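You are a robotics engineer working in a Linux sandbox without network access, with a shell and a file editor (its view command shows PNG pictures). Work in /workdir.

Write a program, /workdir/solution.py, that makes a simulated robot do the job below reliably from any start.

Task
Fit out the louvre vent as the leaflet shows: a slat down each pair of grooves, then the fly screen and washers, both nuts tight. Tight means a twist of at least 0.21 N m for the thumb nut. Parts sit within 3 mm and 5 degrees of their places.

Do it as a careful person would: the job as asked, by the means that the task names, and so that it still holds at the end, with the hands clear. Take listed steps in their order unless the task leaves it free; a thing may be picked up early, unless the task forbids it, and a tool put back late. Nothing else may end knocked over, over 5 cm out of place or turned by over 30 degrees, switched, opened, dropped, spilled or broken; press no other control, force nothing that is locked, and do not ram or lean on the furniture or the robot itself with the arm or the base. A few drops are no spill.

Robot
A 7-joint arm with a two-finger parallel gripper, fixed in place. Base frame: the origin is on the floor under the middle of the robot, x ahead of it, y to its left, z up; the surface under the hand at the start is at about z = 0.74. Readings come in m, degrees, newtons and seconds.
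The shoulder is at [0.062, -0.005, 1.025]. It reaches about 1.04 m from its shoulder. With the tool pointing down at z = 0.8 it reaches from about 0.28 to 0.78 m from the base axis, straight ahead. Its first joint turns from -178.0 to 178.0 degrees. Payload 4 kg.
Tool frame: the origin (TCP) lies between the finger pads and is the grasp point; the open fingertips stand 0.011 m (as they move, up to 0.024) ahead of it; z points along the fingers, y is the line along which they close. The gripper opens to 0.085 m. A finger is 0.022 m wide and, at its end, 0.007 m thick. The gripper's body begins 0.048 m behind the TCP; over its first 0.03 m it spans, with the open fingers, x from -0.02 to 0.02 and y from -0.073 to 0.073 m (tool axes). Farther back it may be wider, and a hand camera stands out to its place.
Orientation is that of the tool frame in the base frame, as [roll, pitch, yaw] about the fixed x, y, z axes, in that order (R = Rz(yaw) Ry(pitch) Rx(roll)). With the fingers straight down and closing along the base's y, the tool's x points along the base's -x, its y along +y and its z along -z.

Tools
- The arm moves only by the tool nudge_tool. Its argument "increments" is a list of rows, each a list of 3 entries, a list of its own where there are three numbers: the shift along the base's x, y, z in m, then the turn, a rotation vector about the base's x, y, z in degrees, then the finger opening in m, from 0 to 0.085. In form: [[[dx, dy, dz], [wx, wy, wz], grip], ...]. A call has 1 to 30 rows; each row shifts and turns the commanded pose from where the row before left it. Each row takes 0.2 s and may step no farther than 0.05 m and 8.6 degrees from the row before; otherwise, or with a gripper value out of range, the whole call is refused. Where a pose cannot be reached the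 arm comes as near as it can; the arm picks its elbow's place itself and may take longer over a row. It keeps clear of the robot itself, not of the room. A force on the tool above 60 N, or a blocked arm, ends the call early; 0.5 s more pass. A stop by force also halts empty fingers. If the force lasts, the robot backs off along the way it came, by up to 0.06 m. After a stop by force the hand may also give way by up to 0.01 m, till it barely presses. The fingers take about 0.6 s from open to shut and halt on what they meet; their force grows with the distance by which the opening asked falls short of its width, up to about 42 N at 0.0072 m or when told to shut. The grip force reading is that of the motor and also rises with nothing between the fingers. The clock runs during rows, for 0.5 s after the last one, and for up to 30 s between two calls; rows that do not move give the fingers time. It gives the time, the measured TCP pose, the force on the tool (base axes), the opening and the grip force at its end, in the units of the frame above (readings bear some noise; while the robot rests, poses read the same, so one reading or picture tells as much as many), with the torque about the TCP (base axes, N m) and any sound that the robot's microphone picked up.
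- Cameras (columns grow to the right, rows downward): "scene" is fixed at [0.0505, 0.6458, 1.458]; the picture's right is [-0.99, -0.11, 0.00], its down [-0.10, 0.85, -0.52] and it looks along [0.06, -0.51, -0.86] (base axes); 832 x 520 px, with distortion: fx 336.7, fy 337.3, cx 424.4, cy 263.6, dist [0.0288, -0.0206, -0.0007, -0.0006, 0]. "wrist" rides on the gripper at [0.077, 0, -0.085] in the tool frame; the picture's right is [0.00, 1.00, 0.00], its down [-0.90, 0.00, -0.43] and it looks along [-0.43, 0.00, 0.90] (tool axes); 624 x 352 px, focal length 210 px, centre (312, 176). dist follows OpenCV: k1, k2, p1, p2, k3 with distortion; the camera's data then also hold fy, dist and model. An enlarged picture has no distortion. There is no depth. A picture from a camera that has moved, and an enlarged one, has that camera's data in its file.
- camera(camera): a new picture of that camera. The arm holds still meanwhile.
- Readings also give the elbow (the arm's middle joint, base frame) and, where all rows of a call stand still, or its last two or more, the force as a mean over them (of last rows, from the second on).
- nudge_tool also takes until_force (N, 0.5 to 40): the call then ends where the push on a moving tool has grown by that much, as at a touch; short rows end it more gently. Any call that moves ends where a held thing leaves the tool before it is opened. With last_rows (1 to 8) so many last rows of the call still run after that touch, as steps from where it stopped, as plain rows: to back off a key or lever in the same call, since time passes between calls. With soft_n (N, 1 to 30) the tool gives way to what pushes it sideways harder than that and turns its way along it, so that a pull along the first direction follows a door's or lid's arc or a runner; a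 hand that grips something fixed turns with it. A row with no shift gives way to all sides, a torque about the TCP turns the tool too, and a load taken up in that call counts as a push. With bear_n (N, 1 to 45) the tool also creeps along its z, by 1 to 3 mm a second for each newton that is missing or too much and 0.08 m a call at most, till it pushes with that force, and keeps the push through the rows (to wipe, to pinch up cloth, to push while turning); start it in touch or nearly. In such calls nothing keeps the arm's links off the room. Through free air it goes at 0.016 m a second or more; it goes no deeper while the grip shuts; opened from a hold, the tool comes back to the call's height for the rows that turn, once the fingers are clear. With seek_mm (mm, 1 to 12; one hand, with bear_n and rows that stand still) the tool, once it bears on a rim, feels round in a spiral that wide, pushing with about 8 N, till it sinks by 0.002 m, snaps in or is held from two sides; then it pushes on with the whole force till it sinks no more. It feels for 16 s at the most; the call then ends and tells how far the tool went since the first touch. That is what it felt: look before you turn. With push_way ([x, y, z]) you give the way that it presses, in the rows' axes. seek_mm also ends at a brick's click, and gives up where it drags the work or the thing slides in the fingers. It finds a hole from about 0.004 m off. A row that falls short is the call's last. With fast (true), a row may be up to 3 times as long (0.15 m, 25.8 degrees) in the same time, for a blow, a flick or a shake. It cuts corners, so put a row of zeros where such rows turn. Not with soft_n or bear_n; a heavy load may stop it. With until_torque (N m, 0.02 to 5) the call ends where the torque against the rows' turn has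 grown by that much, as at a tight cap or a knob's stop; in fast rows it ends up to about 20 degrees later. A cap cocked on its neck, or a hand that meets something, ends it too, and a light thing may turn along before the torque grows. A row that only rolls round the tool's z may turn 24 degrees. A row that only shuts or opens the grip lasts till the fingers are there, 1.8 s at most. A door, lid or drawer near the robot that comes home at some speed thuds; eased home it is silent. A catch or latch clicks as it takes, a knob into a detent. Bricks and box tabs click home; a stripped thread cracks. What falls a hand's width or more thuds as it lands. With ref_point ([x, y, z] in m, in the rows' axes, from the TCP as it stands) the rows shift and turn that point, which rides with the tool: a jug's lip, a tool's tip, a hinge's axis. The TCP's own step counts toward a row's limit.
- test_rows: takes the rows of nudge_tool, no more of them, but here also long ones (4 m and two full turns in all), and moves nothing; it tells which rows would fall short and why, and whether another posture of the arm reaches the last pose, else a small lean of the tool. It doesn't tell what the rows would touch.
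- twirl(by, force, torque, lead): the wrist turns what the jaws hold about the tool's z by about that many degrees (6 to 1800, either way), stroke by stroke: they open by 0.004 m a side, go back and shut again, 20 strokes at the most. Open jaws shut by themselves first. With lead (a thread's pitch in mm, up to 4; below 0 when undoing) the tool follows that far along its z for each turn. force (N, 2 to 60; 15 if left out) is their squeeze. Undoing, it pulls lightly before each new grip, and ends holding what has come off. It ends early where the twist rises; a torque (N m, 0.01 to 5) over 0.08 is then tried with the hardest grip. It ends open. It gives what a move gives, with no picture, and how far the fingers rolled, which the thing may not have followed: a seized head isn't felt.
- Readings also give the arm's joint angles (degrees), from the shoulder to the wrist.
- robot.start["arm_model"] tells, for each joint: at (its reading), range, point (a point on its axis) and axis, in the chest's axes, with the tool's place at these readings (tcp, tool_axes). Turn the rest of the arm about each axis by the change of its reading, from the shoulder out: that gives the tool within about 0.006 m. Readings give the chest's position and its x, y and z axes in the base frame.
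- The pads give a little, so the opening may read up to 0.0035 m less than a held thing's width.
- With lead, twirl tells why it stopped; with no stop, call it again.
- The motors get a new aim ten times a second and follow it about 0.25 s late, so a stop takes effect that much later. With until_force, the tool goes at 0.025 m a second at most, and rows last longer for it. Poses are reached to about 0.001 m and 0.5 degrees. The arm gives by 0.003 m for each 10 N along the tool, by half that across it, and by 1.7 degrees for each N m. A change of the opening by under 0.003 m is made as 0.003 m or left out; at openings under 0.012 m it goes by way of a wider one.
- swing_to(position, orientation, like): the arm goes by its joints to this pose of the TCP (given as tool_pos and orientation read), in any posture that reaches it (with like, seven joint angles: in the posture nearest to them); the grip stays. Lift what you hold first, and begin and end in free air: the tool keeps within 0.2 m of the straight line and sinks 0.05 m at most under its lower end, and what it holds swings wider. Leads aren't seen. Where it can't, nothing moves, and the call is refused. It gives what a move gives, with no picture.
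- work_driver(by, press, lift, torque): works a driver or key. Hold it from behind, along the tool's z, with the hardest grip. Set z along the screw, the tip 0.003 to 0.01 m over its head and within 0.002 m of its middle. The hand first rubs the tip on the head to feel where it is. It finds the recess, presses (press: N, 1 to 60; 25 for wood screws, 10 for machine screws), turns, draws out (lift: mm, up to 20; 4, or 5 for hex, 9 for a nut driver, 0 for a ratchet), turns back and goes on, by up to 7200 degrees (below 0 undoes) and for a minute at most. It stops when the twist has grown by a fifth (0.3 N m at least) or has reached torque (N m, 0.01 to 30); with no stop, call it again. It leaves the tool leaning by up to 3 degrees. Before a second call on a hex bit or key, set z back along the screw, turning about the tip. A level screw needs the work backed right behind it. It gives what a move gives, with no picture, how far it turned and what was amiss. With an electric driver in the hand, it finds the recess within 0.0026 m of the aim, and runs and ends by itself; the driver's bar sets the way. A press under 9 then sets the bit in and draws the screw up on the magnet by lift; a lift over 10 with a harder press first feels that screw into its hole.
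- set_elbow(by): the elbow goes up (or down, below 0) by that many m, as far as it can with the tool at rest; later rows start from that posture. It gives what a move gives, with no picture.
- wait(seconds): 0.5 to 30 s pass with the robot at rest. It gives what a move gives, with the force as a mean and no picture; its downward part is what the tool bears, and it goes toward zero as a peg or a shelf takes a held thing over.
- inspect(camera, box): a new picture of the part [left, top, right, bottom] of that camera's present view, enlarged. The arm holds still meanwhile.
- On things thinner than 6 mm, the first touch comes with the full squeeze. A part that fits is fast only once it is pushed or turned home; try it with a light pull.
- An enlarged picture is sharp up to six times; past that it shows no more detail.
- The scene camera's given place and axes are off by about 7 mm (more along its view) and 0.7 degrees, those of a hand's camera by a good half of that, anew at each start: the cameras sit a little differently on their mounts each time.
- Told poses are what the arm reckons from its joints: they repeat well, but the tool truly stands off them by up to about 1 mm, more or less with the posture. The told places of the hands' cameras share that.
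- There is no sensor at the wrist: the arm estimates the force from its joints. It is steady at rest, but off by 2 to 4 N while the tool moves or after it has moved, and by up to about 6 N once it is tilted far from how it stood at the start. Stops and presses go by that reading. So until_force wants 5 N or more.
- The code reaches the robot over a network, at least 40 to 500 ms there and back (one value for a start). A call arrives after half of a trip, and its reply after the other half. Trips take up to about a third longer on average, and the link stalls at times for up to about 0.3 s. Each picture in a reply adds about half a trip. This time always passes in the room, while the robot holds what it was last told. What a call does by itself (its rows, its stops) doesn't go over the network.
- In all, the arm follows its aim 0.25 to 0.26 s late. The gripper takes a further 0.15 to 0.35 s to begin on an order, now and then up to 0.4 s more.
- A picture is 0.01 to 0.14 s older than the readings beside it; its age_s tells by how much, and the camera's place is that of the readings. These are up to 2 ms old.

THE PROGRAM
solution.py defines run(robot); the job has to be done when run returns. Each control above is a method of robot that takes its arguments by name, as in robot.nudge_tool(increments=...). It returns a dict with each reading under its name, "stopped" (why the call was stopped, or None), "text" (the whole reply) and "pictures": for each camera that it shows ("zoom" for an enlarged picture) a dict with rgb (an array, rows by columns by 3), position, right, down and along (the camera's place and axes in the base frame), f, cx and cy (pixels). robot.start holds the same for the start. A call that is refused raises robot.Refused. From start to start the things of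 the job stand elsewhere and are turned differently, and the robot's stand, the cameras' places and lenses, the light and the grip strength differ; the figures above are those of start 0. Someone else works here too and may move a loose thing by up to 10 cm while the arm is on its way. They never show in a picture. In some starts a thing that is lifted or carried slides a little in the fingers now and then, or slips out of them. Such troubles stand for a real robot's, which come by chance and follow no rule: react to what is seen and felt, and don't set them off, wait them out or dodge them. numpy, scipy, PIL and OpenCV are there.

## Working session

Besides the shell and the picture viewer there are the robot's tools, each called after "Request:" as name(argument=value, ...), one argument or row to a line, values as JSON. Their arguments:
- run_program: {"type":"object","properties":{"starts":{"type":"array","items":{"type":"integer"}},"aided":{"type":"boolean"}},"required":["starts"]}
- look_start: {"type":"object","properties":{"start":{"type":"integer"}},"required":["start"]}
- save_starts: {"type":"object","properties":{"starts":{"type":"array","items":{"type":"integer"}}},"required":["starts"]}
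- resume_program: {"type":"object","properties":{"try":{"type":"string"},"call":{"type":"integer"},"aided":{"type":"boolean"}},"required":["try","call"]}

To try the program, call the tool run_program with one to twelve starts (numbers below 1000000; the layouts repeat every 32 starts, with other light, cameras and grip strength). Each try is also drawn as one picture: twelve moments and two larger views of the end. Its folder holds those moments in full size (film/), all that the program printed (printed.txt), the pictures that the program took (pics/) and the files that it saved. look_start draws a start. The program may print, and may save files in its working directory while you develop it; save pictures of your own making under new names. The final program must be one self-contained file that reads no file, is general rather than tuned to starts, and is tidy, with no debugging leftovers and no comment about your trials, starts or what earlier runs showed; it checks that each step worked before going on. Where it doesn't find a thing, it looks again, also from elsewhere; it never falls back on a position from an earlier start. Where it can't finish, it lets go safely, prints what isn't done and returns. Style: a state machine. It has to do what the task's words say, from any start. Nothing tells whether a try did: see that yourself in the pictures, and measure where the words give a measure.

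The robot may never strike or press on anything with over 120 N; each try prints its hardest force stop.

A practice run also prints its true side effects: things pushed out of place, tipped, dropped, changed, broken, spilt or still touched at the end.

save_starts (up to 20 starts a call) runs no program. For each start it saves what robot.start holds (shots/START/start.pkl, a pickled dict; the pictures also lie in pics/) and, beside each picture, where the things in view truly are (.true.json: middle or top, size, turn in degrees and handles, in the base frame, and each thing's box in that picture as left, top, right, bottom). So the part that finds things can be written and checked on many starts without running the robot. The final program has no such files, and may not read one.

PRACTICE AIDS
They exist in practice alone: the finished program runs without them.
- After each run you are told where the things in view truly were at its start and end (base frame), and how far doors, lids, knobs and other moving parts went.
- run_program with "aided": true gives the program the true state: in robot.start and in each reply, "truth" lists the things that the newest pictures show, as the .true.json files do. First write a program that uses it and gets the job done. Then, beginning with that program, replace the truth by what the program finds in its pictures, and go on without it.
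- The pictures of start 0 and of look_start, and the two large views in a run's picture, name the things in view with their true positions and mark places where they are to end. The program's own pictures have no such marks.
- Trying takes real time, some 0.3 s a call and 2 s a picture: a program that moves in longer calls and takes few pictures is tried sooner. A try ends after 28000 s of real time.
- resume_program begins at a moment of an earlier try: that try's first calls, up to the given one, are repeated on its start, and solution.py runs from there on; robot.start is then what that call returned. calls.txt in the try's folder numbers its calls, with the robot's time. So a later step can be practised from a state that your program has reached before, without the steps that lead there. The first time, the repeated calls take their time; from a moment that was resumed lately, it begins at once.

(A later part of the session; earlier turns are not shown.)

Request:
run_program(
  starts=[0],
  aided=true,
)

```text
start 0: the program ran to its end; ended at 18 s after 7 calls; force stops 0; side effects: none; picture: runs/008_start0/film.png
truly, at the start (base frame, m): louvre slat middle [0.312, 0.433, 0.775], turned -93.0 degrees; louvre slat middle [0.358, 0.43, 0.775], turned -93.0 degrees; louvre slat middle [0.404, 0.428, 0.775], turned -93.0 degrees; louvre slat middle [0.45, 0.426, 0.775], turned -93.0 degrees; louvre slat middle [0.496, 0.423, 0.775], turned -93.0 degrees; louvre slat middle [0.542, 0.421, 0.775], turned -93.0 degrees; fly screen middle [0.444, -0.16, 0.755], turned -94.0 degrees; rubber washer middle [0.668, -0.256, 0.744], turned 113.0 degrees; rubber washer middle [0.636, 0.091, 0.744], turned 62.0 degrees; thumb nut middle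 [0.684, -0.162, 0.748], turned -6.0 degrees; thumb nut middle [0.663, -0.037, 0.748], turned -91.0 degrees; louvre frame middle [0.45, 0.15, 0.782], turned -90.0 degrees; slat rack middle [0.427, 0.427, 0.753], turned -93.0 degrees; leaflet middle [0.78, 0.228, 0.873], turned -86.0 degrees
truly, at the end (base frame, m): louvre slat middle [0.312, 0.433, 0.775], turned -93.0 degrees; louvre slat middle [0.358, 0.43, 0.775], turned -93.0 degrees; louvre slat middle [0.404, 0.428, 0.775], turned -93.0 degrees; louvre slat middle [0.45, 0.426, 0.775], turned -93.0 degrees; louvre slat middle [0.496, 0.423, 0.775], turned -93.0 degrees; louvre slat middle [0.542, 0.421, 0.775], turned -93.0 degrees; fly screen middle [0.444, -0.16, 0.755], turned -94.0 degrees; rubber washer middle [0.668, -0.256, 0.744], turned 113.0 degrees; rubber washer middle [0.636, 0.091, 0.744], turned 62.0 degrees; thumb nut middle [0.684, -0.162, 0.748], turned -6.0 degrees; thumb nut middle [0.663, -0.037, 0.748], turned -91.0 degrees; louvre frame middle [0.45, 0.15, 0.782], turned -90.0 degrees
stopped: no clear way to the next place
```

```bash
cd /workdir && ls && wc -l src/*.py && cat build.py shim.py && cat runs/008_start0/log.txt && cat runs/008_start0/calls.txt
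```

```text
build.py
collect.py
ds.py
geo0.py
k0_-0.5.npy
k0_0.npy
kin0.py
kin1.py
lay.py
layouts.py
lib0.py
m1.py
m2.py
m3.py
m_scene0.png
m_scene1.png
m_scene2.png
m_scene3.png
m_wrist0.png
m_wrist1.png
m_wrist2.png
m_wrist3.png
mont.py
mounts.pkl
pics
runs
shim.py
shots
solution.py
src
start0
summ.py
t0.py
t1.py
t2.py
t3.py
t4.py
t5.py
t6.py
t7.py
t8.py
v1.png
v2.png
v3.png
   39 src/00_head.py
  133 src/10_arm.py
   35 src/15_hand.py
  190 src/20_see.py
   65 src/25_things.py
   51 src/30_bench.py
  162 src/40_move.py
   96 src/50_plan.py
  478 src/60_job.py
 1249 total
import glob,sys,re
def source(dev=False,upto='99'):
    t='\n\n'.join(open(f).read() for f in sorted(glob.glob('/workdir/src/*.py')) if f.split('/')[-1][:2]<=upto)
    if not dev: t=''.join(l for l in t.splitlines(True) if not l.rstrip().endswith('#dev'))
    return t
if __name__=='__main__':
    dev=len(sys.argv)>1
    t=source(dev)
    if dev: t+='\n\n'+open('/workdir/shim.py').read()+''.join('\n'+a for a in sys.argv[2:])+'\n'
    compile(t,'solution.py','exec'); open('/workdir/solution.py','w').write(t); print(len(t.splitlines()),'lines')
# ---- development logging
import pickle, time, traceback, sys
_L={'f':None,'t':0,'n':0,'views':0,'rec':None}
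def _s(a):
    if isinstance(a,np.ndarray): return '['+' '.join(_s(x) for x in a)+']'
    if isinstance(a,(list,tuple)): return '('+' '.join(_s(x) for x in a)+')'
    if isinstance(a,(float,np.floating)): return '%.4f'%a if abs(a)<1 and _L.get('fine') else '%.2f'%a
    return str(a)
def note(*a,view=None,fit=None):
    if _L['f'] is None: return
    if view is not None: view.n=_L['n']; return
    _L['fine']=a[0] not in('fit',)
    if fit is not None:
        a=a+('views',[v.n for v in fit[0]][-4:],sys._getframe(2).f_code.co_name)
        o=fit[1]; pickle.dump(dict(kind='fit',n=_L['n'],views=[(v.n,v.camera.p,v.camera.R,np.packbits(v.free>0)) for v in fit[0]],outline=(o.points,o.ways,o.colour,o.drop),pose=(fit[2].p,fit[2].R),text=' '.join(map(_s,a))),_L['rec'])
    _L['f'].write('%d %.0fs '%(_L['n'],_L['t'])+' '.join(map(_s,a))+'\n'); _L['f'].flush()
class _Spy:
    def __init__(s,r): s._r=r; s.start=r.start; s.Refused=r.Refused; s._keep('start',{},r.start)
    def _keep(s,name,kw,rep):
        d={k:v for k,v in rep.items() if k!='pictures'}
        d['pictures']={c:dict(p,rgb=cv2.imencode('.png',np.asarray(p['rgb']))[1]) for c,p in (rep.get('pictures') or {}).items()}
        _L['t']=rep.get('time_s',_L['t'])
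        pickle.dump(dict(kind='call',n=_L['n'],name=name,kw=kw,reply=d),_L['rec']); _L['rec'].flush()
        if rep.get('stopped'): note('  stop:',name,rep['stopped'][:150])
    def __getattr__(s,name):
        def call(**kw):
            _L['n']+=1
            try: rep=getattr(s._r,name)(**kw)
            except s._r.Refused as e:
                _L['n']-=1; note('  REFUSED',name,str(e)[:150]); pickle.dump(dict(kind='refused',n=_L['n'],name=name,kw=kw,text=str(e)),_L['rec']); raise
            s._keep(name,kw,rep); return rep
        return call
_run=run
def run(robot):
    _L['f']=open('log.txt','w'); _L['rec']=open('rec.pkl','wb'); t=time.time()
    try: _run(_Spy(robot))
    except Exception: tb=traceback.format_exc(); note('CRASH',tb); print(tb[-300:])
    note('END real',time.time()-t,'cpu',time.process_time())
    _L['f'].close(); _L['rec'].close()
0 0s STATE survey
1 2s travel [0.4431 0.0000 1.10] slack 13.07 q [-87.12 28.88 -122.88 108.93 41.22 68.91 -43.78]
6 15s fit [1.97 0.71 1.05 0.00 0.00 -0.11] sup 1.00 134 doubt [2.35 5.41 8.08 0.00 0.00 0.13] views (6) survey
6 15s fit [4.48 -3.68 20.67 0.00 0.00 -0.09] sup 0.84 147 doubt [0.58 0.35 0.92 0.00 0.00 0.13] views (6) survey
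6 15s fit [1.48 0.70 3.39 0.00 0.00 -0.13] sup 0.47 69 doubt [1.18 1.84 2.64 0.00 0.00 0.22] views (6) survey
6 15s travel [0.3535 -0.2461 1.10] slack 24.98 q [66.79 17.53 126.39 108.93 -25.44 58.81 26.81]
6 15s SETBACK no clear way to the next place
7 15s END real 12.92 cpu 2.73
1 1.5 s nudge_tool
2 5.4 s swing_to
3 9.5 s swing_to
4 12.6 s swing_to
5 15.0 s swing_to
6 15.3 s camera
7 18.0 s camera
```

```bash
cd /workdir && cat src/00_head.py src/10_arm.py src/15_hand.py src/20_see.py
```

```text
"""Fit out the louvre vent: six slats, the fly screen, two washers and two thumb nuts.

A state machine does the job. Things are found and measured with the wrist camera, by
fitting their known outlines to the pictures. The vent's own axes are u (toward its TOP
mark), v (to the left of that) and up, from the middle of its top face.
"""

import itertools

import cv2
import numpy as np
from scipy.spatial.transform import Rotation

# ---------------------------------------------------------------- the kit (m, degrees)

TABLE_Z = 0.74

VENT_OUTER = (0.150, 0.130)
VENT_INNER = (0.115, 0.095)
VENT_HEIGHT = 0.055
GROOVE_U = -0.1025 + 0.034 * np.arange(6)      # where each groove crosses the top face
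GROOVE_TILT = 35.0
GROOVE_END = 0.103
STUD_V = (0.114, -0.114)
STUD_HEIGHT = 0.030

SLAT_HALF = 0.102
SLAT_THICK = 0.006
SLAT_WIDE = 0.054
SLAT_RACKED = 0.062                            # its upper edge over the table, in the rack

SCREEN_HALF = 0.125
SCREEN_THICK = 0.008
HANDLE_HALF = (0.030, 0.007)
HANDLE_HEIGHT = 0.022

LEAFLET_HALF = 0.21
LEAFLET_LENGTH = 0.30
LEAFLET_LEAN = 28.0
# ---------------------------------------------------------------- geometry

UP = np.array([0.0, 0.0, 1.0])


def unit(v):
    v = np.asarray(v, float)
    return v / np.linalg.norm(v, axis=-1, keepdims=True)


def turn(axis, degrees):
    return Rotation.from_euler(axis, degrees, degrees=True).as_matrix()


def rotvec(matrix):
    return Rotation.from_matrix(matrix).as_rotvec(degrees=True)


def from_rotvec(degrees):
    return Rotation.from_rotvec(degrees, degrees=True).as_matrix()


def wrap(degrees, period=360.0):
    return (degrees + period / 2) % period - period / 2


def bearing(v):
    return float(np.degrees(np.arctan2(v[1], v[0])))


def along_bearing(degrees):
    return turn("z", degrees)[:, 0]


def hand_axes(heading, lean=0.0):
    """Fingers down, the camera side toward `heading`, the tips leaned that way."""
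    return turn("z", heading) @ turn("y", -lean) @ np.diag([1.0, -1.0, -1.0])


class Pose:
    """A place `p` and the axes `R` that stand there."""

    def __init__(self, p, R=None):
        self.p = np.array(p, float)
        self.R = np.eye(3) if R is None else np.array(R, float)

    @staticmethod
    def flat(x, y, z, yaw):
        return Pose([x, y, z], turn("z", yaw))

    def __mul__(self, other):
        return Pose(self.out(other.p), self.R @ other.R)

    def inverse(self):
        return Pose(-self.p @ self.R, self.R.T)

    def out(self, points):
        return np.asarray(points, float) @ self.R.T + self.p

    def into(self, points):
        return (np.asarray(points, float) - self.p) @ self.R

    def shifted(self, by):
        return Pose(self.p + by, self.R)

    def adjusted(self, x):
        """Shifted by x[:3] (mm) and turned by x[3:6] (degrees) in its own axes."""
        return self * Pose(np.asarray(x[:3]) * 1e-3, from_rotvec(x[3:6]))

    @property
    def yaw(self):
        return bearing(self.R[:, 0])


# ---------------------------------------------------------------- the arm's reach

class Kinematics:
    """The arm as shoulder, elbow and wrist, sized from the robot's own model."""

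    SWIVELS = np.arange(-45.0, 46.0, 5.0)      # of the elbow, from straight up

    def __init__(self, start):
        model = start["arm_model"]
        points = np.array(model["point"]) + start["chest position"]
        self.shoulder = np.array([points[0, 0], points[0, 1], points[1, 2]])
        self.upper = np.linalg.norm(points[3] - points[1])
        self.fore = np.linalg.norm(points[5] - points[3])
        self.hand = np.linalg.norm(np.array(model["tcp"]) + start["chest position"] - points[5])
        self.limit = np.array(model["range"])[:, 1]

    def azimuth(self, p):
        return bearing(np.asarray(p) - self.shoulder)

    def postures(self, pose):
        """For each swivel: the joint angles that reach a pose, and their slack, the degrees
        left to a joint's limit, to a straightened joint or to an elbow that swings behind."""
        reach = pose.p - self.hand * pose.R[:, 2] - self.shoulder
        span = np.linalg.norm(reach)
        bend = (span ** 2 - self.upper ** 2 - self.fore ** 2) / (2 * self.upper * self.fore)
        if abs(bend) >= 1:
            return np.zeros((len(self.SWIVELS), 7)), np.full(len(self.SWIVELS), -90.0)
        line = reach / span
        foot = (span ** 2 + self.upper ** 2 - self.fore ** 2) / (2 * span)
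        rise, swivels = unit(UP - line * line[2]), np.radians(self.SWIVELS)
        ring = np.outer(np.cos(swivels), rise) + np.outer(np.sin(swivels), np.cross(rise, line))
        elbow = foot * line + np.sqrt(self.upper ** 2 - foot ** 2) * ring
        upper, fore = unit(elbow), unit(reach - elbow)
        hinge = unit(np.cross(upper, fore))

        def ball(M):
            return np.c_[np.arctan2(M[:, 1, 2], M[:, 0, 2]), np.arccos(np.clip(M[:, 2, 2], -1, 1)),
                         np.arctan2(M[:, 2, 1], -M[:, 2, 0])]

        shoulder = ball(np.stack([np.cross(hinge, upper), hinge, upper], 2)) * [1, 1, -1]
        wrist = ball(np.stack([np.cross(hinge, fore), hinge, fore], 1) @ pose.R @ np.diag([-1.0, -1.0, 1.0]))
        q = np.degrees(np.c_[shoulder, np.full(len(elbow), np.arccos(bend)), wrist * [-1, 1, -1]])
        room = (self.limit - np.abs(q)) * [1, 1, 1, 2, 1, 1, 1]
        return q, np.c_[room, q[:, 3] - 10, q[:, 5], 300 * elbow[:, 0] + 10].min(1)

    def posture(self, *poses):
        """The posture at the first pose that leads best through all of them, and its slack."""
        every = [self.postures(pose) for pose in poses]
        slack = np.min([np.where(np.abs(q - every[0][0]).max(1) > 150, -90.0, s) for q, s in every], 0)
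        best = np.argmax(np.minimum(slack, 25) - 0.15 * abs(self.SWIVELS))
        return every[0][0][best], slack[best]

    def tool(self, q):
        R = turn("ZYZ", [q[0], q[1], -q[2]])
        p = self.shoulder + self.upper * R[:, 2]
        R = R @ turn("y", q[3])
        p = p + self.fore * R[:, 2]
        R = R @ turn("ZYZ", [-q[4], q[5], -q[6]])
        return Pose(p + self.hand * R[:, 2], R @ np.diag([-1.0, -1.0, 1.0]))
# ---------------------------------------------------------------- the hand's shape

CAMERA_PLACE = np.array([0.077, 0.0, -0.085])
CAMERA_LEAN = 25.4                             # with this lean the camera looks straight down


def fingertip(gap):
    """How far the fingertips stand ahead of the TCP."""
    return float(np.interp(gap, [0.025, 0.04, 0.06, 0.085], [0.024, 0.0223, 0.0185, 0.011]))


def finger_boxes(gap):
    """The fingers and their links as boxes (lower and upper corner, tool axes)."""
    tip, inner = fingertip(gap), gap / 2
    left = [[[-0.011, inner, tip - 0.020], [0.011, inner + 0.008, tip]],
            [[-0.011, inner, tip - 0.038], [0.011, inner + 0.013, tip - 0.020]],
            [[-0.014, inner, tip - 0.046], [0.014, inner + 0.024, tip - 0.038]],
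            [[-0.020, inner, tip - 0.058], [0.020, inner + 0.033, tip - 0.046]],
            [[-0.020, 0.0, tip - 0.072], [0.020, min(inner + 0.046, 0.075), tip - 0.058]],
            [[-0.020, 0.0, -0.078], [0.020, 0.064 + 0.12 * gap, -0.048]]]
    return np.vstack([left, np.sort(np.array(left) * [1, -1, 1], 1)])


def hand_boxes(gap):
    """All of the hand up to the wrist: fingers, body, camera and forward arm link."""
    return np.vstack([finger_boxes(gap),
                      [[[-0.038, -0.055, -0.110], [0.038, 0.055, -0.072]],
                       [[-0.055, -0.045, -0.150], [0.045, 0.045, -0.110]],
                       [[0.060, -0.018, -0.118], [0.100, 0.018, -0.078]],
                       [[0.000, -0.047, -0.200], [0.085, 0.047, -0.135]],
                       [[-0.047, -0.047, -0.360], [0.047, 0.047, -0.150]]]])


def corners(box):
    return np.array(list(itertools.product(*np.transpose(box))))
# ---------------------------------------------------------------- seeing

BRIGHT = (0.6, 0.3, 0.1)
DARK = (-0.2, -0.3, -0.5)
RED = (1.0, -0.7, 0.0)
GREEN = (-0.5, 1.0, -0.3)
YELLOW = (0.9, 0.4, -0.7)
ANY = (0.0, 0.0, 0.0)


class View:
    """A picture of the wrist camera, with what it takes to measure in it."""

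    def __init__(self, picture, mount, tool, gap, blur=0.7):
        axes = np.transpose([picture["right"], picture["down"], picture["along"]])
        self.told = Pose(picture["position"], Rotation.from_matrix(axes).as_matrix())
        self.camera = self.told.adjusted(mount)
        self.tool = tool
        self.f = picture["f"]
        self.centre = np.array([picture["cx"], picture["cy"]]) - 0.5
        self.rgb = cv2.GaussianBlur(np.asarray(picture["rgb"], np.float32), (0, 0), blur)
        self.size = np.array(self.rgb.shape[1::-1])
        self.free = np.zeros(self.rgb.shape[:2], np.float32)
        self.free[3:-3, 3:-3] = 1
        for box in finger_boxes(gap):
            self.cover(tool.out(corners(box + [[-0.002] * 3, [0.002] * 3])))
        self.level = 20 + float(np.median(self.rgb[self.free > 0])) if self.free.any() else 100.0

    def cover(self, points):
        """Marks what lies behind a convex thing as not seen."""
        outline = np.clip(self.project(points), -20000, 20000).astype(np.int32)
        cv2.fillConvexPoly(self.free, cv2.convexHull(outline), 0)

    def project(self, points, camera=None):
        seen = (camera or self.camera).into(points)
        return self.f * seen[..., :2] / np.maximum(seen[..., 2:], 0.005) + self.centre

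    def depth(self, points):
        return self.camera.into(points)[..., 2]

    def colours(self, points):
        """The colour at each point, and whether the point is in sight."""
        pixels = self.project(points)
        return sample(self.rgb, pixels), (sample(self.free, pixels) > 0.99) & (self.depth(points) > 0.02)


def sample(image, pixels):
    """An image's values at any array of (column, row) places."""
    flat = np.clip(pixels, -9, 9000).astype(np.float32).reshape(-1, pixels.shape[-2], 2)
    values = cv2.remap(image, flat, None, cv2.INTER_LINEAR)
    return values.reshape(pixels.shape[:-1] + image.shape[2:])


class Outline:
    """Points on a thing's edges. Each has the way along its edge (the thing lies to the left),
    the colour by which the thing stands out there, and the side face that drops (or rises) from it."""

    def __init__(self, points, ways, colour, drop=(0, 0, 0)):
        self.points = np.array(points, float)
        self.ways, self.colour, self.drop = (np.broadcast_to(np.array(a, float), self.points.shape)
                                             for a in (ways, colour, drop))

    def __add__(self, other):
        return Outline(*(np.vstack([getattr(self, a), getattr(other, a)])
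                         for a in ("points", "ways", "colour", "drop")))

    @staticmethod
    def line(a, b, colour, drop=0.0, step=0.004, margin=0.003):
        a, b = (np.r_[p, 0.0][:3] for p in (a, b))
        length = np.linalg.norm(b - a)
        spots = np.linspace(margin, length - margin, max(2, round(length / step)))
        return Outline(a + np.outer(spots, unit(b - a)), unit(b - a), colour, (0, 0, -drop))

    @staticmethod
    def rectangle(half, colour, drop=0.0, centre=(0, 0), hole=False):
        ring = np.array([[-1, -1], [1, -1], [1, 1], [-1, 1]]) * half + centre
        ring = ring[::-1] if hole else ring
        sides = [Outline.line(ring[i - 1], ring[i], colour, drop) for i in range(4)]
        return sum(sides[1:], sides[0])

    @staticmethod
    def circle(radius, colour, drop=0.0, centre=(0, 0, 0), hole=False, count=48):
        angles = np.linspace(0, 2 * np.pi, count, endpoint=False)
        out = np.c_[np.cos(angles), np.sin(angles), 0 * angles]
        return Outline(radius * out + centre, np.cross(UP, out) * (-1 if hole else 1), colour, (0, 0, -drop))


def plan_grid(centre, height, half, cell):
    steps = cell * np.arange(-int(half / cell), int(half / cell) + 1)
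    x, y = np.meshgrid(centre[0] + steps, centre[1] + steps)
    return np.dstack([x, y, np.full_like(x, height)])


def search(views, outline, centre, reach, yaws=(0,), cell=0.004, count=1):
    """The best places for an outline that lies level, at the height of `centre` and within reach
    of it: (score up to 1, pose), best first."""
    rim = int(np.linalg.norm(outline.points, axis=1).max() / cell) + 2
    plane = plan_grid(centre, centre[2], reach + rim * cell, cell)
    slopes, seen = np.zeros((2,) + plane.shape[:2], np.float32), np.zeros(plane.shape[:2], np.float32)
    for view in views:
        rgb, visible = view.colours(plane)
        shade = cv2.GaussianBlur(rgb @ np.float32(outline.colour[0]) / view.level, (0, 0), 0.8)
        slope = np.array(np.gradient(shade)[::-1])
        visible = cv2.erode(visible.astype(np.float32), np.ones((5, 5)))
        slopes += visible * slope / (np.hypot(*slope) + 0.03)
        seen += visible
    layers = [*(slopes / np.maximum(seen, 1)), (seen == 0).astype(np.float32)]
    best, best_yaw = np.zeros(seen.shape), np.zeros(seen.shape)
    for yaw in yaws:
        spots = np.round(outline.points @ turn("z", yaw).T / cell).astype(int) + rim
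        weights = (np.cross(UP, outline.ways) @ turn("z", yaw).T + UP) / len(spots)
        sums = []
        for layer, weight in zip(layers, weights.T):
            kernel = np.zeros((2 * rim + 1,) * 2, np.float32)
            np.add.at(kernel, (spots[:, 1], spots[:, 0]), weight)
            sums.append(cv2.filter2D(layer, -1, kernel, borderType=cv2.BORDER_CONSTANT))
        score = (sums[0] + sums[1]) / np.sqrt(np.maximum(1 - sums[2], 0.4))
        best_yaw[score > best] = yaw
        best = np.maximum(best, score)
    best[np.linalg.norm(plane - centre, axis=2) > reach] = 0
    peaks = np.flatnonzero((best == cv2.dilate(best, np.ones((7, 7)))) & (best > 0.1))
    peaks = peaks[np.argsort(-best.flat[peaks])][:count]
    return [(best.flat[i], Pose.flat(*plane.reshape(-1, 3)[i], best_yaw.flat[i])) for i in peaks]


def find_edges(view, camera, outline, pose, reach):
    """Looks across each point of an outline for its edge, up to `reach` mm or a few pixels away.
    Gives the points in sight, those with an edge, the edges' pixels and the ways across them."""
    points = pose.out(outline.points)
    pixels = view.project(points, camera)
    along = unit(view.project(points + 1e-4 * outline.ways @ pose.R.T, camera) - pixels + 1e-12)
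    inward = np.c_[along[:, 1], -along[:, 0]]
    flank = np.sum((pixels - view.project(points + outline.drop @ pose.R.T, camera)) * inward, 1)
    depth = camera.into(points)[:, 2]
    radius = np.clip(reach * 1e-3 * view.f / np.maximum(depth, 0.05), 2.5, 60)[:, None]
    offsets = np.arange(-np.ceil(radius.max()) - 4, np.ceil(radius.max()) + 4.1, 0.5)
    lines = pixels[:, None] + offsets[:, None] * inward[:, None]
    clear = sample(view.free, lines) > 0.99
    rgb = sum(sample(view.rgb, lines + side * along[:, None]) for side in (-1.2, 0, 1.2))
    change = np.gradient(rgb, axis=1) * (4 / 3 / view.level)
    rise = np.einsum("nkc,nc->nk", change, outline.colour)
    either = (flank > 4) | ~outline.colour.any(1)       # a lit side face may outshine the top
    rise[either] = 0.6 * np.linalg.norm(change[either], axis=2)
    trend = np.minimum(np.roll(rise, 6, 1), np.roll(rise, -6, 1))
    rise = (rise - np.maximum(trend, 0)) * clear
    peak = np.argmax(rise * np.exp(-(offsets / radius) ** 2) * (abs(offsets) <= radius), 1)
    strength = rise[np.arange(len(rise)), peak]
    weight = np.clip(rise - 0.5 * strength[:, None], 0, None) * (abs(offsets - offsets[peak, None]) <= 2)
    offset = (weight @ offsets) / (weight.sum(1) + 1e-9)
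    distinct = np.where(outline.drop[:, 2] > 0, flank < -4, (flank < 0.4) | (flank > 4))
    in_sight = distinct & (depth > 0.02) & clear[:, abs(offsets) <= 3].all(1)
    return in_sight, in_sight & (strength > 0.03), pixels + offset[:, None] * inward, inward


class Fit:
    """An outline laid onto pictures. `loose` tells how far the pose may be off (mm, degrees, in
    its own axes). With `mount`, the camera's seat on the hand is fitted too, starting from that.
    `support` is the share of the points in sight that found their edge, `count` their number."""

    MOUNT_LOOSE = np.array([4.0, 4.0, 4.0, 0.5, 0.5, 0.5])

    def __init__(self, views, outline, pose, loose, reach, mount=None):
        loose = np.r_[loose, self.MOUNT_LOOSE * (mount is not None)]
        free = np.flatnonzero(loose)
        x = np.r_[np.zeros(6), np.zeros(6) if mount is None else mount]

        def cameras(x):
            return [view.camera if mount is None else view.told.adjusted(x[6:]) for view in views]

        def misses(x):
            points = pose.adjusted(x).out(outline.points)
            return np.concatenate([np.sum((view.project(points, camera) - edge) * inward, 1)[found]
                                   for view, camera, (_, found, edge, inward) in zip(views, cameras(x), edges)])

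        scale = max(view.f / max(view.depth(pose.p), 0.1) for view in views) * 1e-3
        for span in reach * np.array([1, 0.7, 0.45, 0.25, 0.12, 0.06]):
            edges = [find_edges(view, camera, outline, pose.adjusted(x), span)
                     for view, camera in zip(views, cameras(x))]
            for _ in range(4):
                miss = misses(x)
                slope = np.array([misses(x + 0.01 * np.eye(12)[i]) - miss for i in free]).T * 100 * loose[free]
                weight = 1 / (1 + (miss / max(0.4, span * scale / 4)) ** 2)
                known = slope.T @ (slope * weight[:, None]) + np.eye(len(free))
                x[free] -= loose[free] * np.linalg.solve(known, slope.T @ (weight * miss) + x[free] / loose[free])
        self.pose, self.mount = pose.adjusted(x), x[6:]
        self.count = int(np.sum(abs(misses(x)) < max(1.0, 0.25 * scale)))
        self.support = self.count / max(1, sum(in_sight.sum() for in_sight, *_ in edges))
        self.doubt = np.zeros(12)
        self.doubt[free] = loose[free] * np.sqrt(np.diag(np.linalg.inv(known)))
        note("fit", x[:6], "sup", self.support, self.count, "doubt", self.doubt[:6], fit=(views, outline, self.pose))  #dev
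```

```bash
cd /workdir && cat src/25_things.py src/30_bench.py src/40_move.py src/50_plan.py
```

```text
# ---------------------------------------------------------------- the things' outlines

def vent_outline():
    """The top face: its rim, its opening and the grooves' mouths."""
    u, v = VENT_INNER
    edges = [((u, v), (u, -v)), ((-u, -v), (-u, v))]
    left = []
    for start, end in zip(GROOVE_U + 0.0073, np.r_[GROOVE_U[1:] - 0.0073, u]):
        left += [((start - 0.008, GROOVE_END), (start, GROOVE_END)), ((start, GROOVE_END), (start, v)),
                 ((start, v), (end, v))]
    edges += left + [((b[0], -b[1]), (a[0], -a[1])) for a, b in left]
    return sum((Outline.line(a, b, BRIGHT, VENT_HEIGHT) for a, b in edges),
               Outline.rectangle(VENT_OUTER, BRIGHT, VENT_HEIGHT))


def screen_outline():
    outline = Outline.rectangle((SCREEN_HALF,) * 2, GREEN, SCREEN_THICK)
    for side in (1, -1):
        outline += Outline.rectangle((0.107, 0.0475), GREEN, SCREEN_THICK, (0, side * 0.0555), hole=True)
    return outline


def slat_outline():
    """The slat's upper edge face; x runs along the slat and z up its width."""
    x, y = SLAT_HALF, SLAT_THICK / 2
    outline = Outline.line((-x, -y), (x, -y), RED) + Outline.line((x, y), (-x, y), RED)
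    for side in (1, -1):
        outline += Outline.line((side * x, -side * y), (side * x, side * y), RED, step=0.0006, margin=0.0015)
    return outline


def leaflet_outline():
    """The leaflet's lower edge, along y, and the foot of its sides."""
    rise = 0.10 * np.array([np.sin(np.radians(LEAFLET_LEAN)), 0, np.cos(np.radians(LEAFLET_LEAN))])
    left, right = np.array([0, LEAFLET_HALF, 0]), np.array([0, -LEAFLET_HALF, 0])
    return (Outline.line(left, right, BRIGHT) + Outline.line(right, right + rise, BRIGHT)
            + Outline.line(left + rise, left, BRIGHT))


VENT, SCREEN, SLAT, LEAFLET = vent_outline(), screen_outline(), slat_outline(), leaflet_outline()
LEVEL = (10, 10, 0, 0, 0, 4)                   # a thing that lies level may be off in plan only
VENT_RIM = Outline.rectangle(VENT_OUTER, BRIGHT, VENT_HEIGHT)
SCREEN_HOLES = (Outline.circle(0.00375, BRIGHT, centre=(0, STUD_V[0], 0), hole=True)
                + Outline.circle(0.00375, BRIGHT, centre=(0, STUD_V[1], 0), hole=True))


class Ring:
    """A kind of part that goes onto a stud. Its pose is that of the middle of its top face."""

    def __init__(self, name, radius, hole, height, colour, squeeze, rest):
        self.name, self.radius, self.height = name, radius, height
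        self.squeeze = squeeze                 # the opening asked of the jaws
        self.rest = rest                       # its top over the vent, when it has been set on the stud
        self.opening = 2 * radius + 0.014
        self.disc = Outline.circle(radius, colour)
        self.outline = (Outline.circle(radius, ANY, height) + Outline.circle(hole, ANY, hole=True, count=32)
                        + Outline.circle(radius, ANY, -height, centre=(0, 0, -height)))
        self.box = np.array([[-radius, -radius, -height], [radius, radius, 0]])
        self.body = np.vstack([self.disc.points, self.disc.points - height / 2 * UP, [[0, 0, 0]]])


WASHER = Ring("washer", 0.0110, 0.0035, 0.008, DARK, squeeze=0.018, rest=0.016)
NUT = Ring("nut", 0.0147, 0.0032, 0.016, YELLOW, squeeze=0.0, rest=0.038)
NUT_HOME = 0.032                               # the nut's top over the vent, when run down
NUT_TORQUE = 0.3
# ---------------------------------------------------------------- what stands on the bench

def grid(low, high, step=0.006):
    """Points that fill a box."""
    axes = [np.linspace(a, b, 1 + int(np.ceil((b - a) / step))) for a, b in zip(low, high)]
    return np.stack(np.meshgrid(*axes), -1).reshape(-1, 3)


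def vent_body():
    (u, v), (inner_u, inner_v) = VENT_OUTER, VENT_INNER
    top = grid((-u, -v, 0), (u, v, 0))
    rim = Outline.rectangle(VENT_OUTER, ANY).points
    return np.vstack([top[(abs(top[:, 0]) > inner_u) | (abs(top[:, 1]) > inner_v)],
                      Outline.rectangle(VENT_INNER, ANY).points, rim - 0.02 * UP, rim - 0.04 * UP]
                     + [grid((-0.003, v - 0.003, 0), (0.003, v + 0.003, STUD_HEIGHT)) for v in STUD_V])


VENT_BODY = vent_body()
SLAT_BOX = np.array([[-SLAT_HALF, -SLAT_THICK / 2, -SLAT_WIDE], [SLAT_HALF, SLAT_THICK / 2, 0]])
SCREEN_BOX = np.array([[-SCREEN_HALF, -SCREEN_HALF, -SCREEN_THICK], [SCREEN_HALF, SCREEN_HALF, 0]])
HANDLE_BOX = np.array([[-HANDLE_HALF[0], -HANDLE_HALF[1], 0], [*HANDLE_HALF, HANDLE_HEIGHT]])
SCREEN_BODY = np.vstack([grid(SCREEN_BOX[0] * [1, 1, 0], SCREEN_BOX[1], 0.012), grid(*HANDLE_BOX)])
LEAFLET_BODY = grid((0, -LEAFLET_HALF, 0), (0, LEAFLET_HALF, LEAFLET_LENGTH), 0.012) @ turn("y", LEAFLET_LEAN).T


class Bench:
    """The things found so far, as points that the hand keeps clear of."""

    def __init__(self, shoulder):
        self.table = TABLE_Z
        ring = Outline.circle(0.05, ANY, count=16).points + shoulder
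        self.bodies = {"robot": np.vstack([ring + z * UP for z in np.arange(-0.28, 0.06, 0.02)])}

    def put(self, name, pose, body):
        self.bodies[name] = pose.out(body)

    def remove(self, name):
        self.bodies.pop(name, None)

    def points(self, *ignored):
        return np.vstack([body for name, body in self.bodies.items() if name not in ignored])

    def clearance(self, pose, boxes, points, table=True):
        """How far boxes that ride with a pose stay from the points and, if asked, the table."""
        local = pose.into(points).astype(np.float32)
        local = local[((local > boxes.min((0, 1)) - 0.05) & (local < boxes.max((0, 1)) + 0.05)).all(1)]
        middle, half = boxes.mean(1), (boxes[:, 1] - boxes[:, 0]) / 2
        outside = np.maximum(abs(local[:, None] - middle.astype(np.float32)) - half.astype(np.float32), 0)
        nearest = np.sqrt(np.min(np.einsum("nbk,nbk->nb", outside, outside), initial=0.05 ** 2))
        lowest = np.min(pose.out(middle)[:, 2] - half @ abs(pose.R[2]))
        return min(nearest, lowest - self.table) if table else nearest
# ---------------------------------------------------------------- moving and looking

class Setback(Exception):
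    """A step did not go as planned."""


class Arm:
    """The robot's controls, and its latest readings."""

    def __init__(self, robot):
        self.robot = robot
        self.kin = Kinematics(robot.start)
        self.bench = Bench(self.kin.shoulder)
        self.mount = np.zeros(6)
        self.load = None                       # the held thing: its pose in the tool's axes, and its box
        self.read(robot.start)
        self.grip = min(self.gap, 0.085)

    def read(self, reply):
        self.pose = Pose(reply["tool_pos"], turn("xyz", reply["orientation"]))
        self.joints = np.array(reply["joint angles"])
        self.gap = reply["finger_gap"]
        self.force = np.array(reply["contact_force"])
        self.stopped = reply["stopped"]
        return not self.stopped

    # -- short straight moves; each tells whether it ran to its end

    def step(self, shift, spin=(0, 0, 0), stride=0.012, **options):
        count = int(max(1, np.ceil(np.linalg.norm(shift) / stride), np.ceil(np.linalg.norm(spin) / 5)))
        row = [(np.array(shift) / count).tolist(), (np.array(spin) / count).tolist(), float(self.grip)]
        return all(self.read(self.robot.nudge_tool(increments=[row] * min(30, count - done), **options))
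                   for done in range(0, count, 30))

    def move(self, goal, share=1.0, **options):
        return self.step(share * (goal.p - self.pose.p), share * rotvec(goal.R @ self.pose.R.T), **options)

    def settle(self, goal, within=0.0003, point=(0, 0, 0)):
        """Works off what friction leaves of a move, until a point of the tool is where it should be."""
        for _ in range(6):
            if (np.linalg.norm(goal.out(point) - self.pose.out(point)) < within
                    and np.linalg.norm(rotvec(goal.R @ self.pose.R.T)) < within * 800):
                break
            if not self.move(goal, 0.6):
                return False
        return True

    def jaws(self, opening):
        self.grip = opening
        self.step((0, 0, 0))
        if abs(self.gap - opening) > 0.0015:
            self.read(self.robot.wait(seconds=0.5))

    # -- long moves

    def clearance(self, pose, points):
        """Room round the hand and its load at a pose."""
        room = self.bench.clearance(pose, hand_boxes(self.gap), points)
        if self.load:
            room = min(room, self.bench.clearance(pose * self.load[0], self.load[1][None], points))
        return room

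    def detours(self, goal):
        """Rows of poses toward a goal: straight, then ever higher, and nearer to or farther from the robot."""
        first, last = (Rotation.from_matrix(pose.R * [1, -1, -1]).as_euler("ZXY", degrees=True)
                       for pose in (self.pose, goal))
        change = wrap(last - first)
        for lift, out in [(0, 0), (0.03, 0), (0.03, 0.04), (0.07, 0), (0.07, 0.06), (0.07, -0.06), (0.13, 0),
                          (0.13, 0.09), (0.13, -0.1), (0.2, 0), (0.2, -0.15), (0.3, -0.1)]:
            for swept in (change, change - [360 * np.sign(change[0]), 0, 0]):
                shares = np.linspace(0, 1, 2 + int(np.abs(swept).max() / 25 + np.linalg.norm(goal.p - self.pose.p) / 0.2))
                if lift:
                    shares = np.r_[0, np.linspace(0.03, 0.97, len(shares)), 1]
                poses = []
                for share in shares[1:-1]:
                    p = self.pose.p + share * (goal.p - self.pose.p) + lift * UP
                    poses.append(Pose(p + out * np.sin(np.pi * share) * along_bearing(self.kin.azimuth(p)),
                                      turn("ZXY", first + share * swept) * [1, -1, -1]))
                yield poses

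    def route(self, goal, posture):
        """Poses and postures by which the hand and its load get to a goal with room round them."""
        points, start = self.bench.points(), self.joints
        rooms = [(q, self.clearance(self.kin.tool(q), points)) for q in (start, posture)]

        def is_clear(a, b):
            return np.abs(b - a).max() < 60 and all(
                self.clearance(self.kin.tool(q), points)
                > min(0.025, *(room - 0.003 + 0.0004 * np.abs(q - end).max() for end, room in rooms))
                for q in np.linspace(a, b, 3 + int(np.abs(b - a).max() / 3))[1:])

        for poses in self.detours(goal):
            way = [start]
            for left, pose in zip(range(len(poses), 0, -1), poses):
                q, slack = self.kin.postures(pose)
                midway = way[-1] + (posture - way[-1]) / (left + 1)
                best = np.argmax(np.minimum(slack, 8) - 0.1 * np.abs(q - midway).sum(1))
                if slack[best] > 2:
                    way.append(q[best])
            way, poses = [*way, posture], [self.pose, *poses, goal]
            if len(way) == len(poses) and all(map(is_clear, way, way[1:])):
                stops = [0]
                for i in range(1, len(way) - 1):
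                    if not is_clear(way[stops[-1]], way[i + 1]):
                        stops.append(i)
                return [(poses[i], way[i]) for i in stops[1:] + [-1]]
        raise Setback("no clear way to the next place")

    def travel(self, goal, *beyond):
        """Goes through free air to a pose, in a posture that also suits the poses beyond it."""
        posture, slack = self.kin.posture(goal, *beyond)
        if slack < 2:
            raise Setback("a place is out of reach")
        note("travel", goal.p, "slack", slack, "q", posture)  #dev
        for pose, q in self.route(goal, posture):
            self.swing(pose, q)

    def swing(self, goal, posture):
        angles = Rotation.from_matrix(goal.R).as_euler("xyz", degrees=True)
        try:
            arrived = self.read(self.robot.swing_to(position=goal.p.tolist(), orientation=angles.tolist(),
                                                    like=posture.tolist()))
        except self.robot.Refused:
            note("swing refused", self.joints, posture)  #dev
            arrived = self.move(goal, stride=0.025)
        if not arrived:
            raise Setback(f"a move was cut short: {self.stopped}")

    # -- pictures

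    def view_from(self, point, distance, heading, tilt=0.0):
        """The tool's pose from which a point shows above the fingers, `tilt` degrees off straight down."""
        axes = hand_axes(heading, CAMERA_LEAN + tilt - 14)
        return Pose(point - distance * hand_axes(heading, tilt)[:, 2] - axes @ CAMERA_PLACE, axes)

    def can_stand(self, pose):
        return self.kin.posture(pose)[1] > 8 and self.clearance(pose, self.bench.points()) > 0.03

    def look_at(self, point, distance, *headings):
        """Goes to where the camera looks down on a point as nearly as it can, and takes a picture."""
        outward = self.kin.azimuth(point)
        for tilt, heading in itertools.product((0, 10, -10, 20, -20, 30), (*headings, outward)):
            pose = self.view_from(point, distance, heading, tilt)
            if self.can_stand(pose):
                self.travel(pose)
                return self.look()
        raise Setback("no place to look from")

    def view(self, picture, blur=0.7):
        view = View(picture, self.mount, self.pose, self.gap, blur)
        note("view", view=view)  #dev
        return view

    def look(self, blur=0.7):
        return self.view(self.robot.camera(camera="wrist")["pictures"]["wrist"], blur)

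    def zoom(self, wide, point, times=6.0):
        """An enlarged picture round a point, from where the wide one was taken."""
        half = wide.size / times / 2
        middle = np.clip(wide.project(point), half, wide.size - half)
        box = np.round([*(middle - half), *(middle + half)]).astype(int).tolist()
        return self.view(self.robot.inspect(camera="wrist", box=box)["pictures"]["zoom"])
# ---------------------------------------------------------------- choosing grips

SLAT_OPENING = 0.022
SLAT_BITE = 0.016                              # how far the pads reach over a slat's edge
SLAT_LIFT = 0.07
SLAT_SEATED = 0.0575                           # its lower edge down the groove, when home


def in_groove(vent, groove, side, depth, along=0.0):
    """A slat with its x toward `side` of v and its lower edge `depth` down a pair of grooves."""
    mouth = Pose([GROOVE_U[groove], 0, 0], turn("y", -GROOVE_TILT) @ turn("z", 90 * side))
    return vent * mouth * Pose([along, 0, SLAT_WIDE - depth])


def way_into_groove(vent, groove, side):
    """A slat clear over the studs, then just over the mouths, then well down the grooves."""
    over = in_groove(vent, groove, side, -0.012)
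    return over.shifted(0.035 * UP), over, in_groove(vent, groove, side, 0.03)


def slat_grip(lean, offset):
    """The tool's pose in a slat's axes. Leaning along the slat takes the wrist off the robot's body."""
    axes = hand_axes(0, lean)
    return Pose([-offset, 0, fingertip(0) * -axes[2, 2] + 0.011 * abs(axes[2, 0]) - SLAT_BITE], axes)


class SlatPlan:
    """Which slat goes into a groove, how it is held, and how deep the hand can take it."""

    def __init__(self, arm, vent, groove, slats):
        kin, bench, points = arm.kin, arm.bench, arm.bench.points()
        best = -np.inf
        for lean, offset in itertools.product(range(20, 61, 5), (0.0, 0.02, 0.04, 0.06)):
            if offset > 0.002 * (lean - 20):   # the slat's far end has to stay in the picture
                continue
            grip, puts, takes = slat_grip(lean, offset), [], []
            for side in (1, -1):
                q, slack = kin.posture(*(pose * grip for pose in way_into_groove(vent, groove, side)))
                depths = (d for d in np.arange(0.036, 0.019, -0.002) if bench.clearance(
                    in_groove(vent, groove, side, d) * grip, hand_boxes(0.013), points) > 0.002)
                depth = next(depths, None) if slack > 4 else None
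                if depth:
                    puts.append((min(slack, 16) + 400 * depth, q, side, depth))
            for (name, slat), flip in itertools.product(slats.items() if puts else (), (0, 180)):
                slat = slat * Pose.flat(0, 0, 0, flip)
                outward = np.sign(slat.R[:, 1] @ (slat.p - kin.shoulder))
                for cant in (0, 3, 6, 9, 12):  # a slat at the edge of reach is taken a little askew
                    take = slat * Pose([0, 0, -0.008], turn("x", outward * cant)) * Pose([0, 0, 0.008]) * grip
                    q, slack = kin.posture(take, take * Pose(SLAT_LIFT * UP @ grip.R))
                    if slack > 8:
                        if bench.clearance(take, hand_boxes(SLAT_OPENING), bench.points(name)) > 0.004:
                            takes.append((min(slack, 16) - 3 * cant, q, name, slat, slat.inverse() * take))
                        break
            for put, take in itertools.product(puts, takes):
                merit = put[0] + take[0] - 0.02 * np.abs(put[1] - take[1]).sum() - 60 * offset - 0.1 * lean
                if merit > best:
                    best = merit
                    self.grip, self.groove = grip, groove
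                    self.side, self.depth = put[2:]
                    self.name, self.slat, self.take = take[2:]
                    self.dev = (lean, offset, put[0] - 400 * put[3], take[0], np.abs(put[1] - take[1]).max())  #dev
        if best == -np.inf:
            raise Setback("no slat can be brought to its grooves")


def ring_grip(kind, lean):
    """The tool's pose in a ring's axes, with the pads' lowest corner just over the ring's underside."""
    axes = hand_axes(0, lean)
    corner = axes @ [-0.011 * np.sign(lean), 0, fingertip(2 * kind.radius)]
    inset = -np.sign(lean) * max(0.005, 0.011 - 0.0004 * abs(lean))
    return Pose([inset, 0, 0.002 - kind.height] - corner, axes)


def on_stud(vent, stud, height, heading=0.0):
    return Pose.flat(*vent.out([0, STUD_V[stud], height]), heading)


def plan_ring(arm, vent, kind, name, place, stud):
    """The ring's heading where it lies, the tool's pose in its axes, and its heading on the stud."""
    kin, bench = arm.kin, arm.bench
    hand, points = hand_boxes(kind.opening), bench.points(name)
    for lean in (0, 8, -8, 16, 24, -16, 32):
        grip, takes, puts = ring_grip(kind, lean), [], []
        for heading in range(0, 360, 10):
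            poses = [Pose.flat(*place + rise * UP, heading) * grip for rise in (0.07, 0.04, 0.02, 0)]
            slack = kin.posture(*poses)[1]
            room = min(bench.clearance(pose, hand, points, table=False) for pose in poses) if slack > 6 else 0
            if room > 0.005:
                takes.append((min(slack, 25) + 1500 * min(room, 0.025), heading))
        for heading in vent.yaw + np.array([-90, 90]) * np.sign(STUD_V[stud]):
            if kin.posture(*(on_stud(vent, stud, h, heading) * grip for h in (0.09, kind.rest)))[1] > 8:
                puts.append(heading)
        if takes and puts:
            outward = kin.azimuth(place)
            return max(takes, key=lambda take: take[0] - 0.03 * abs(wrap(take[1] - outward)))[1], grip, puts[0]
    raise Setback(f"the hand has no room round the {kind.name}")
```

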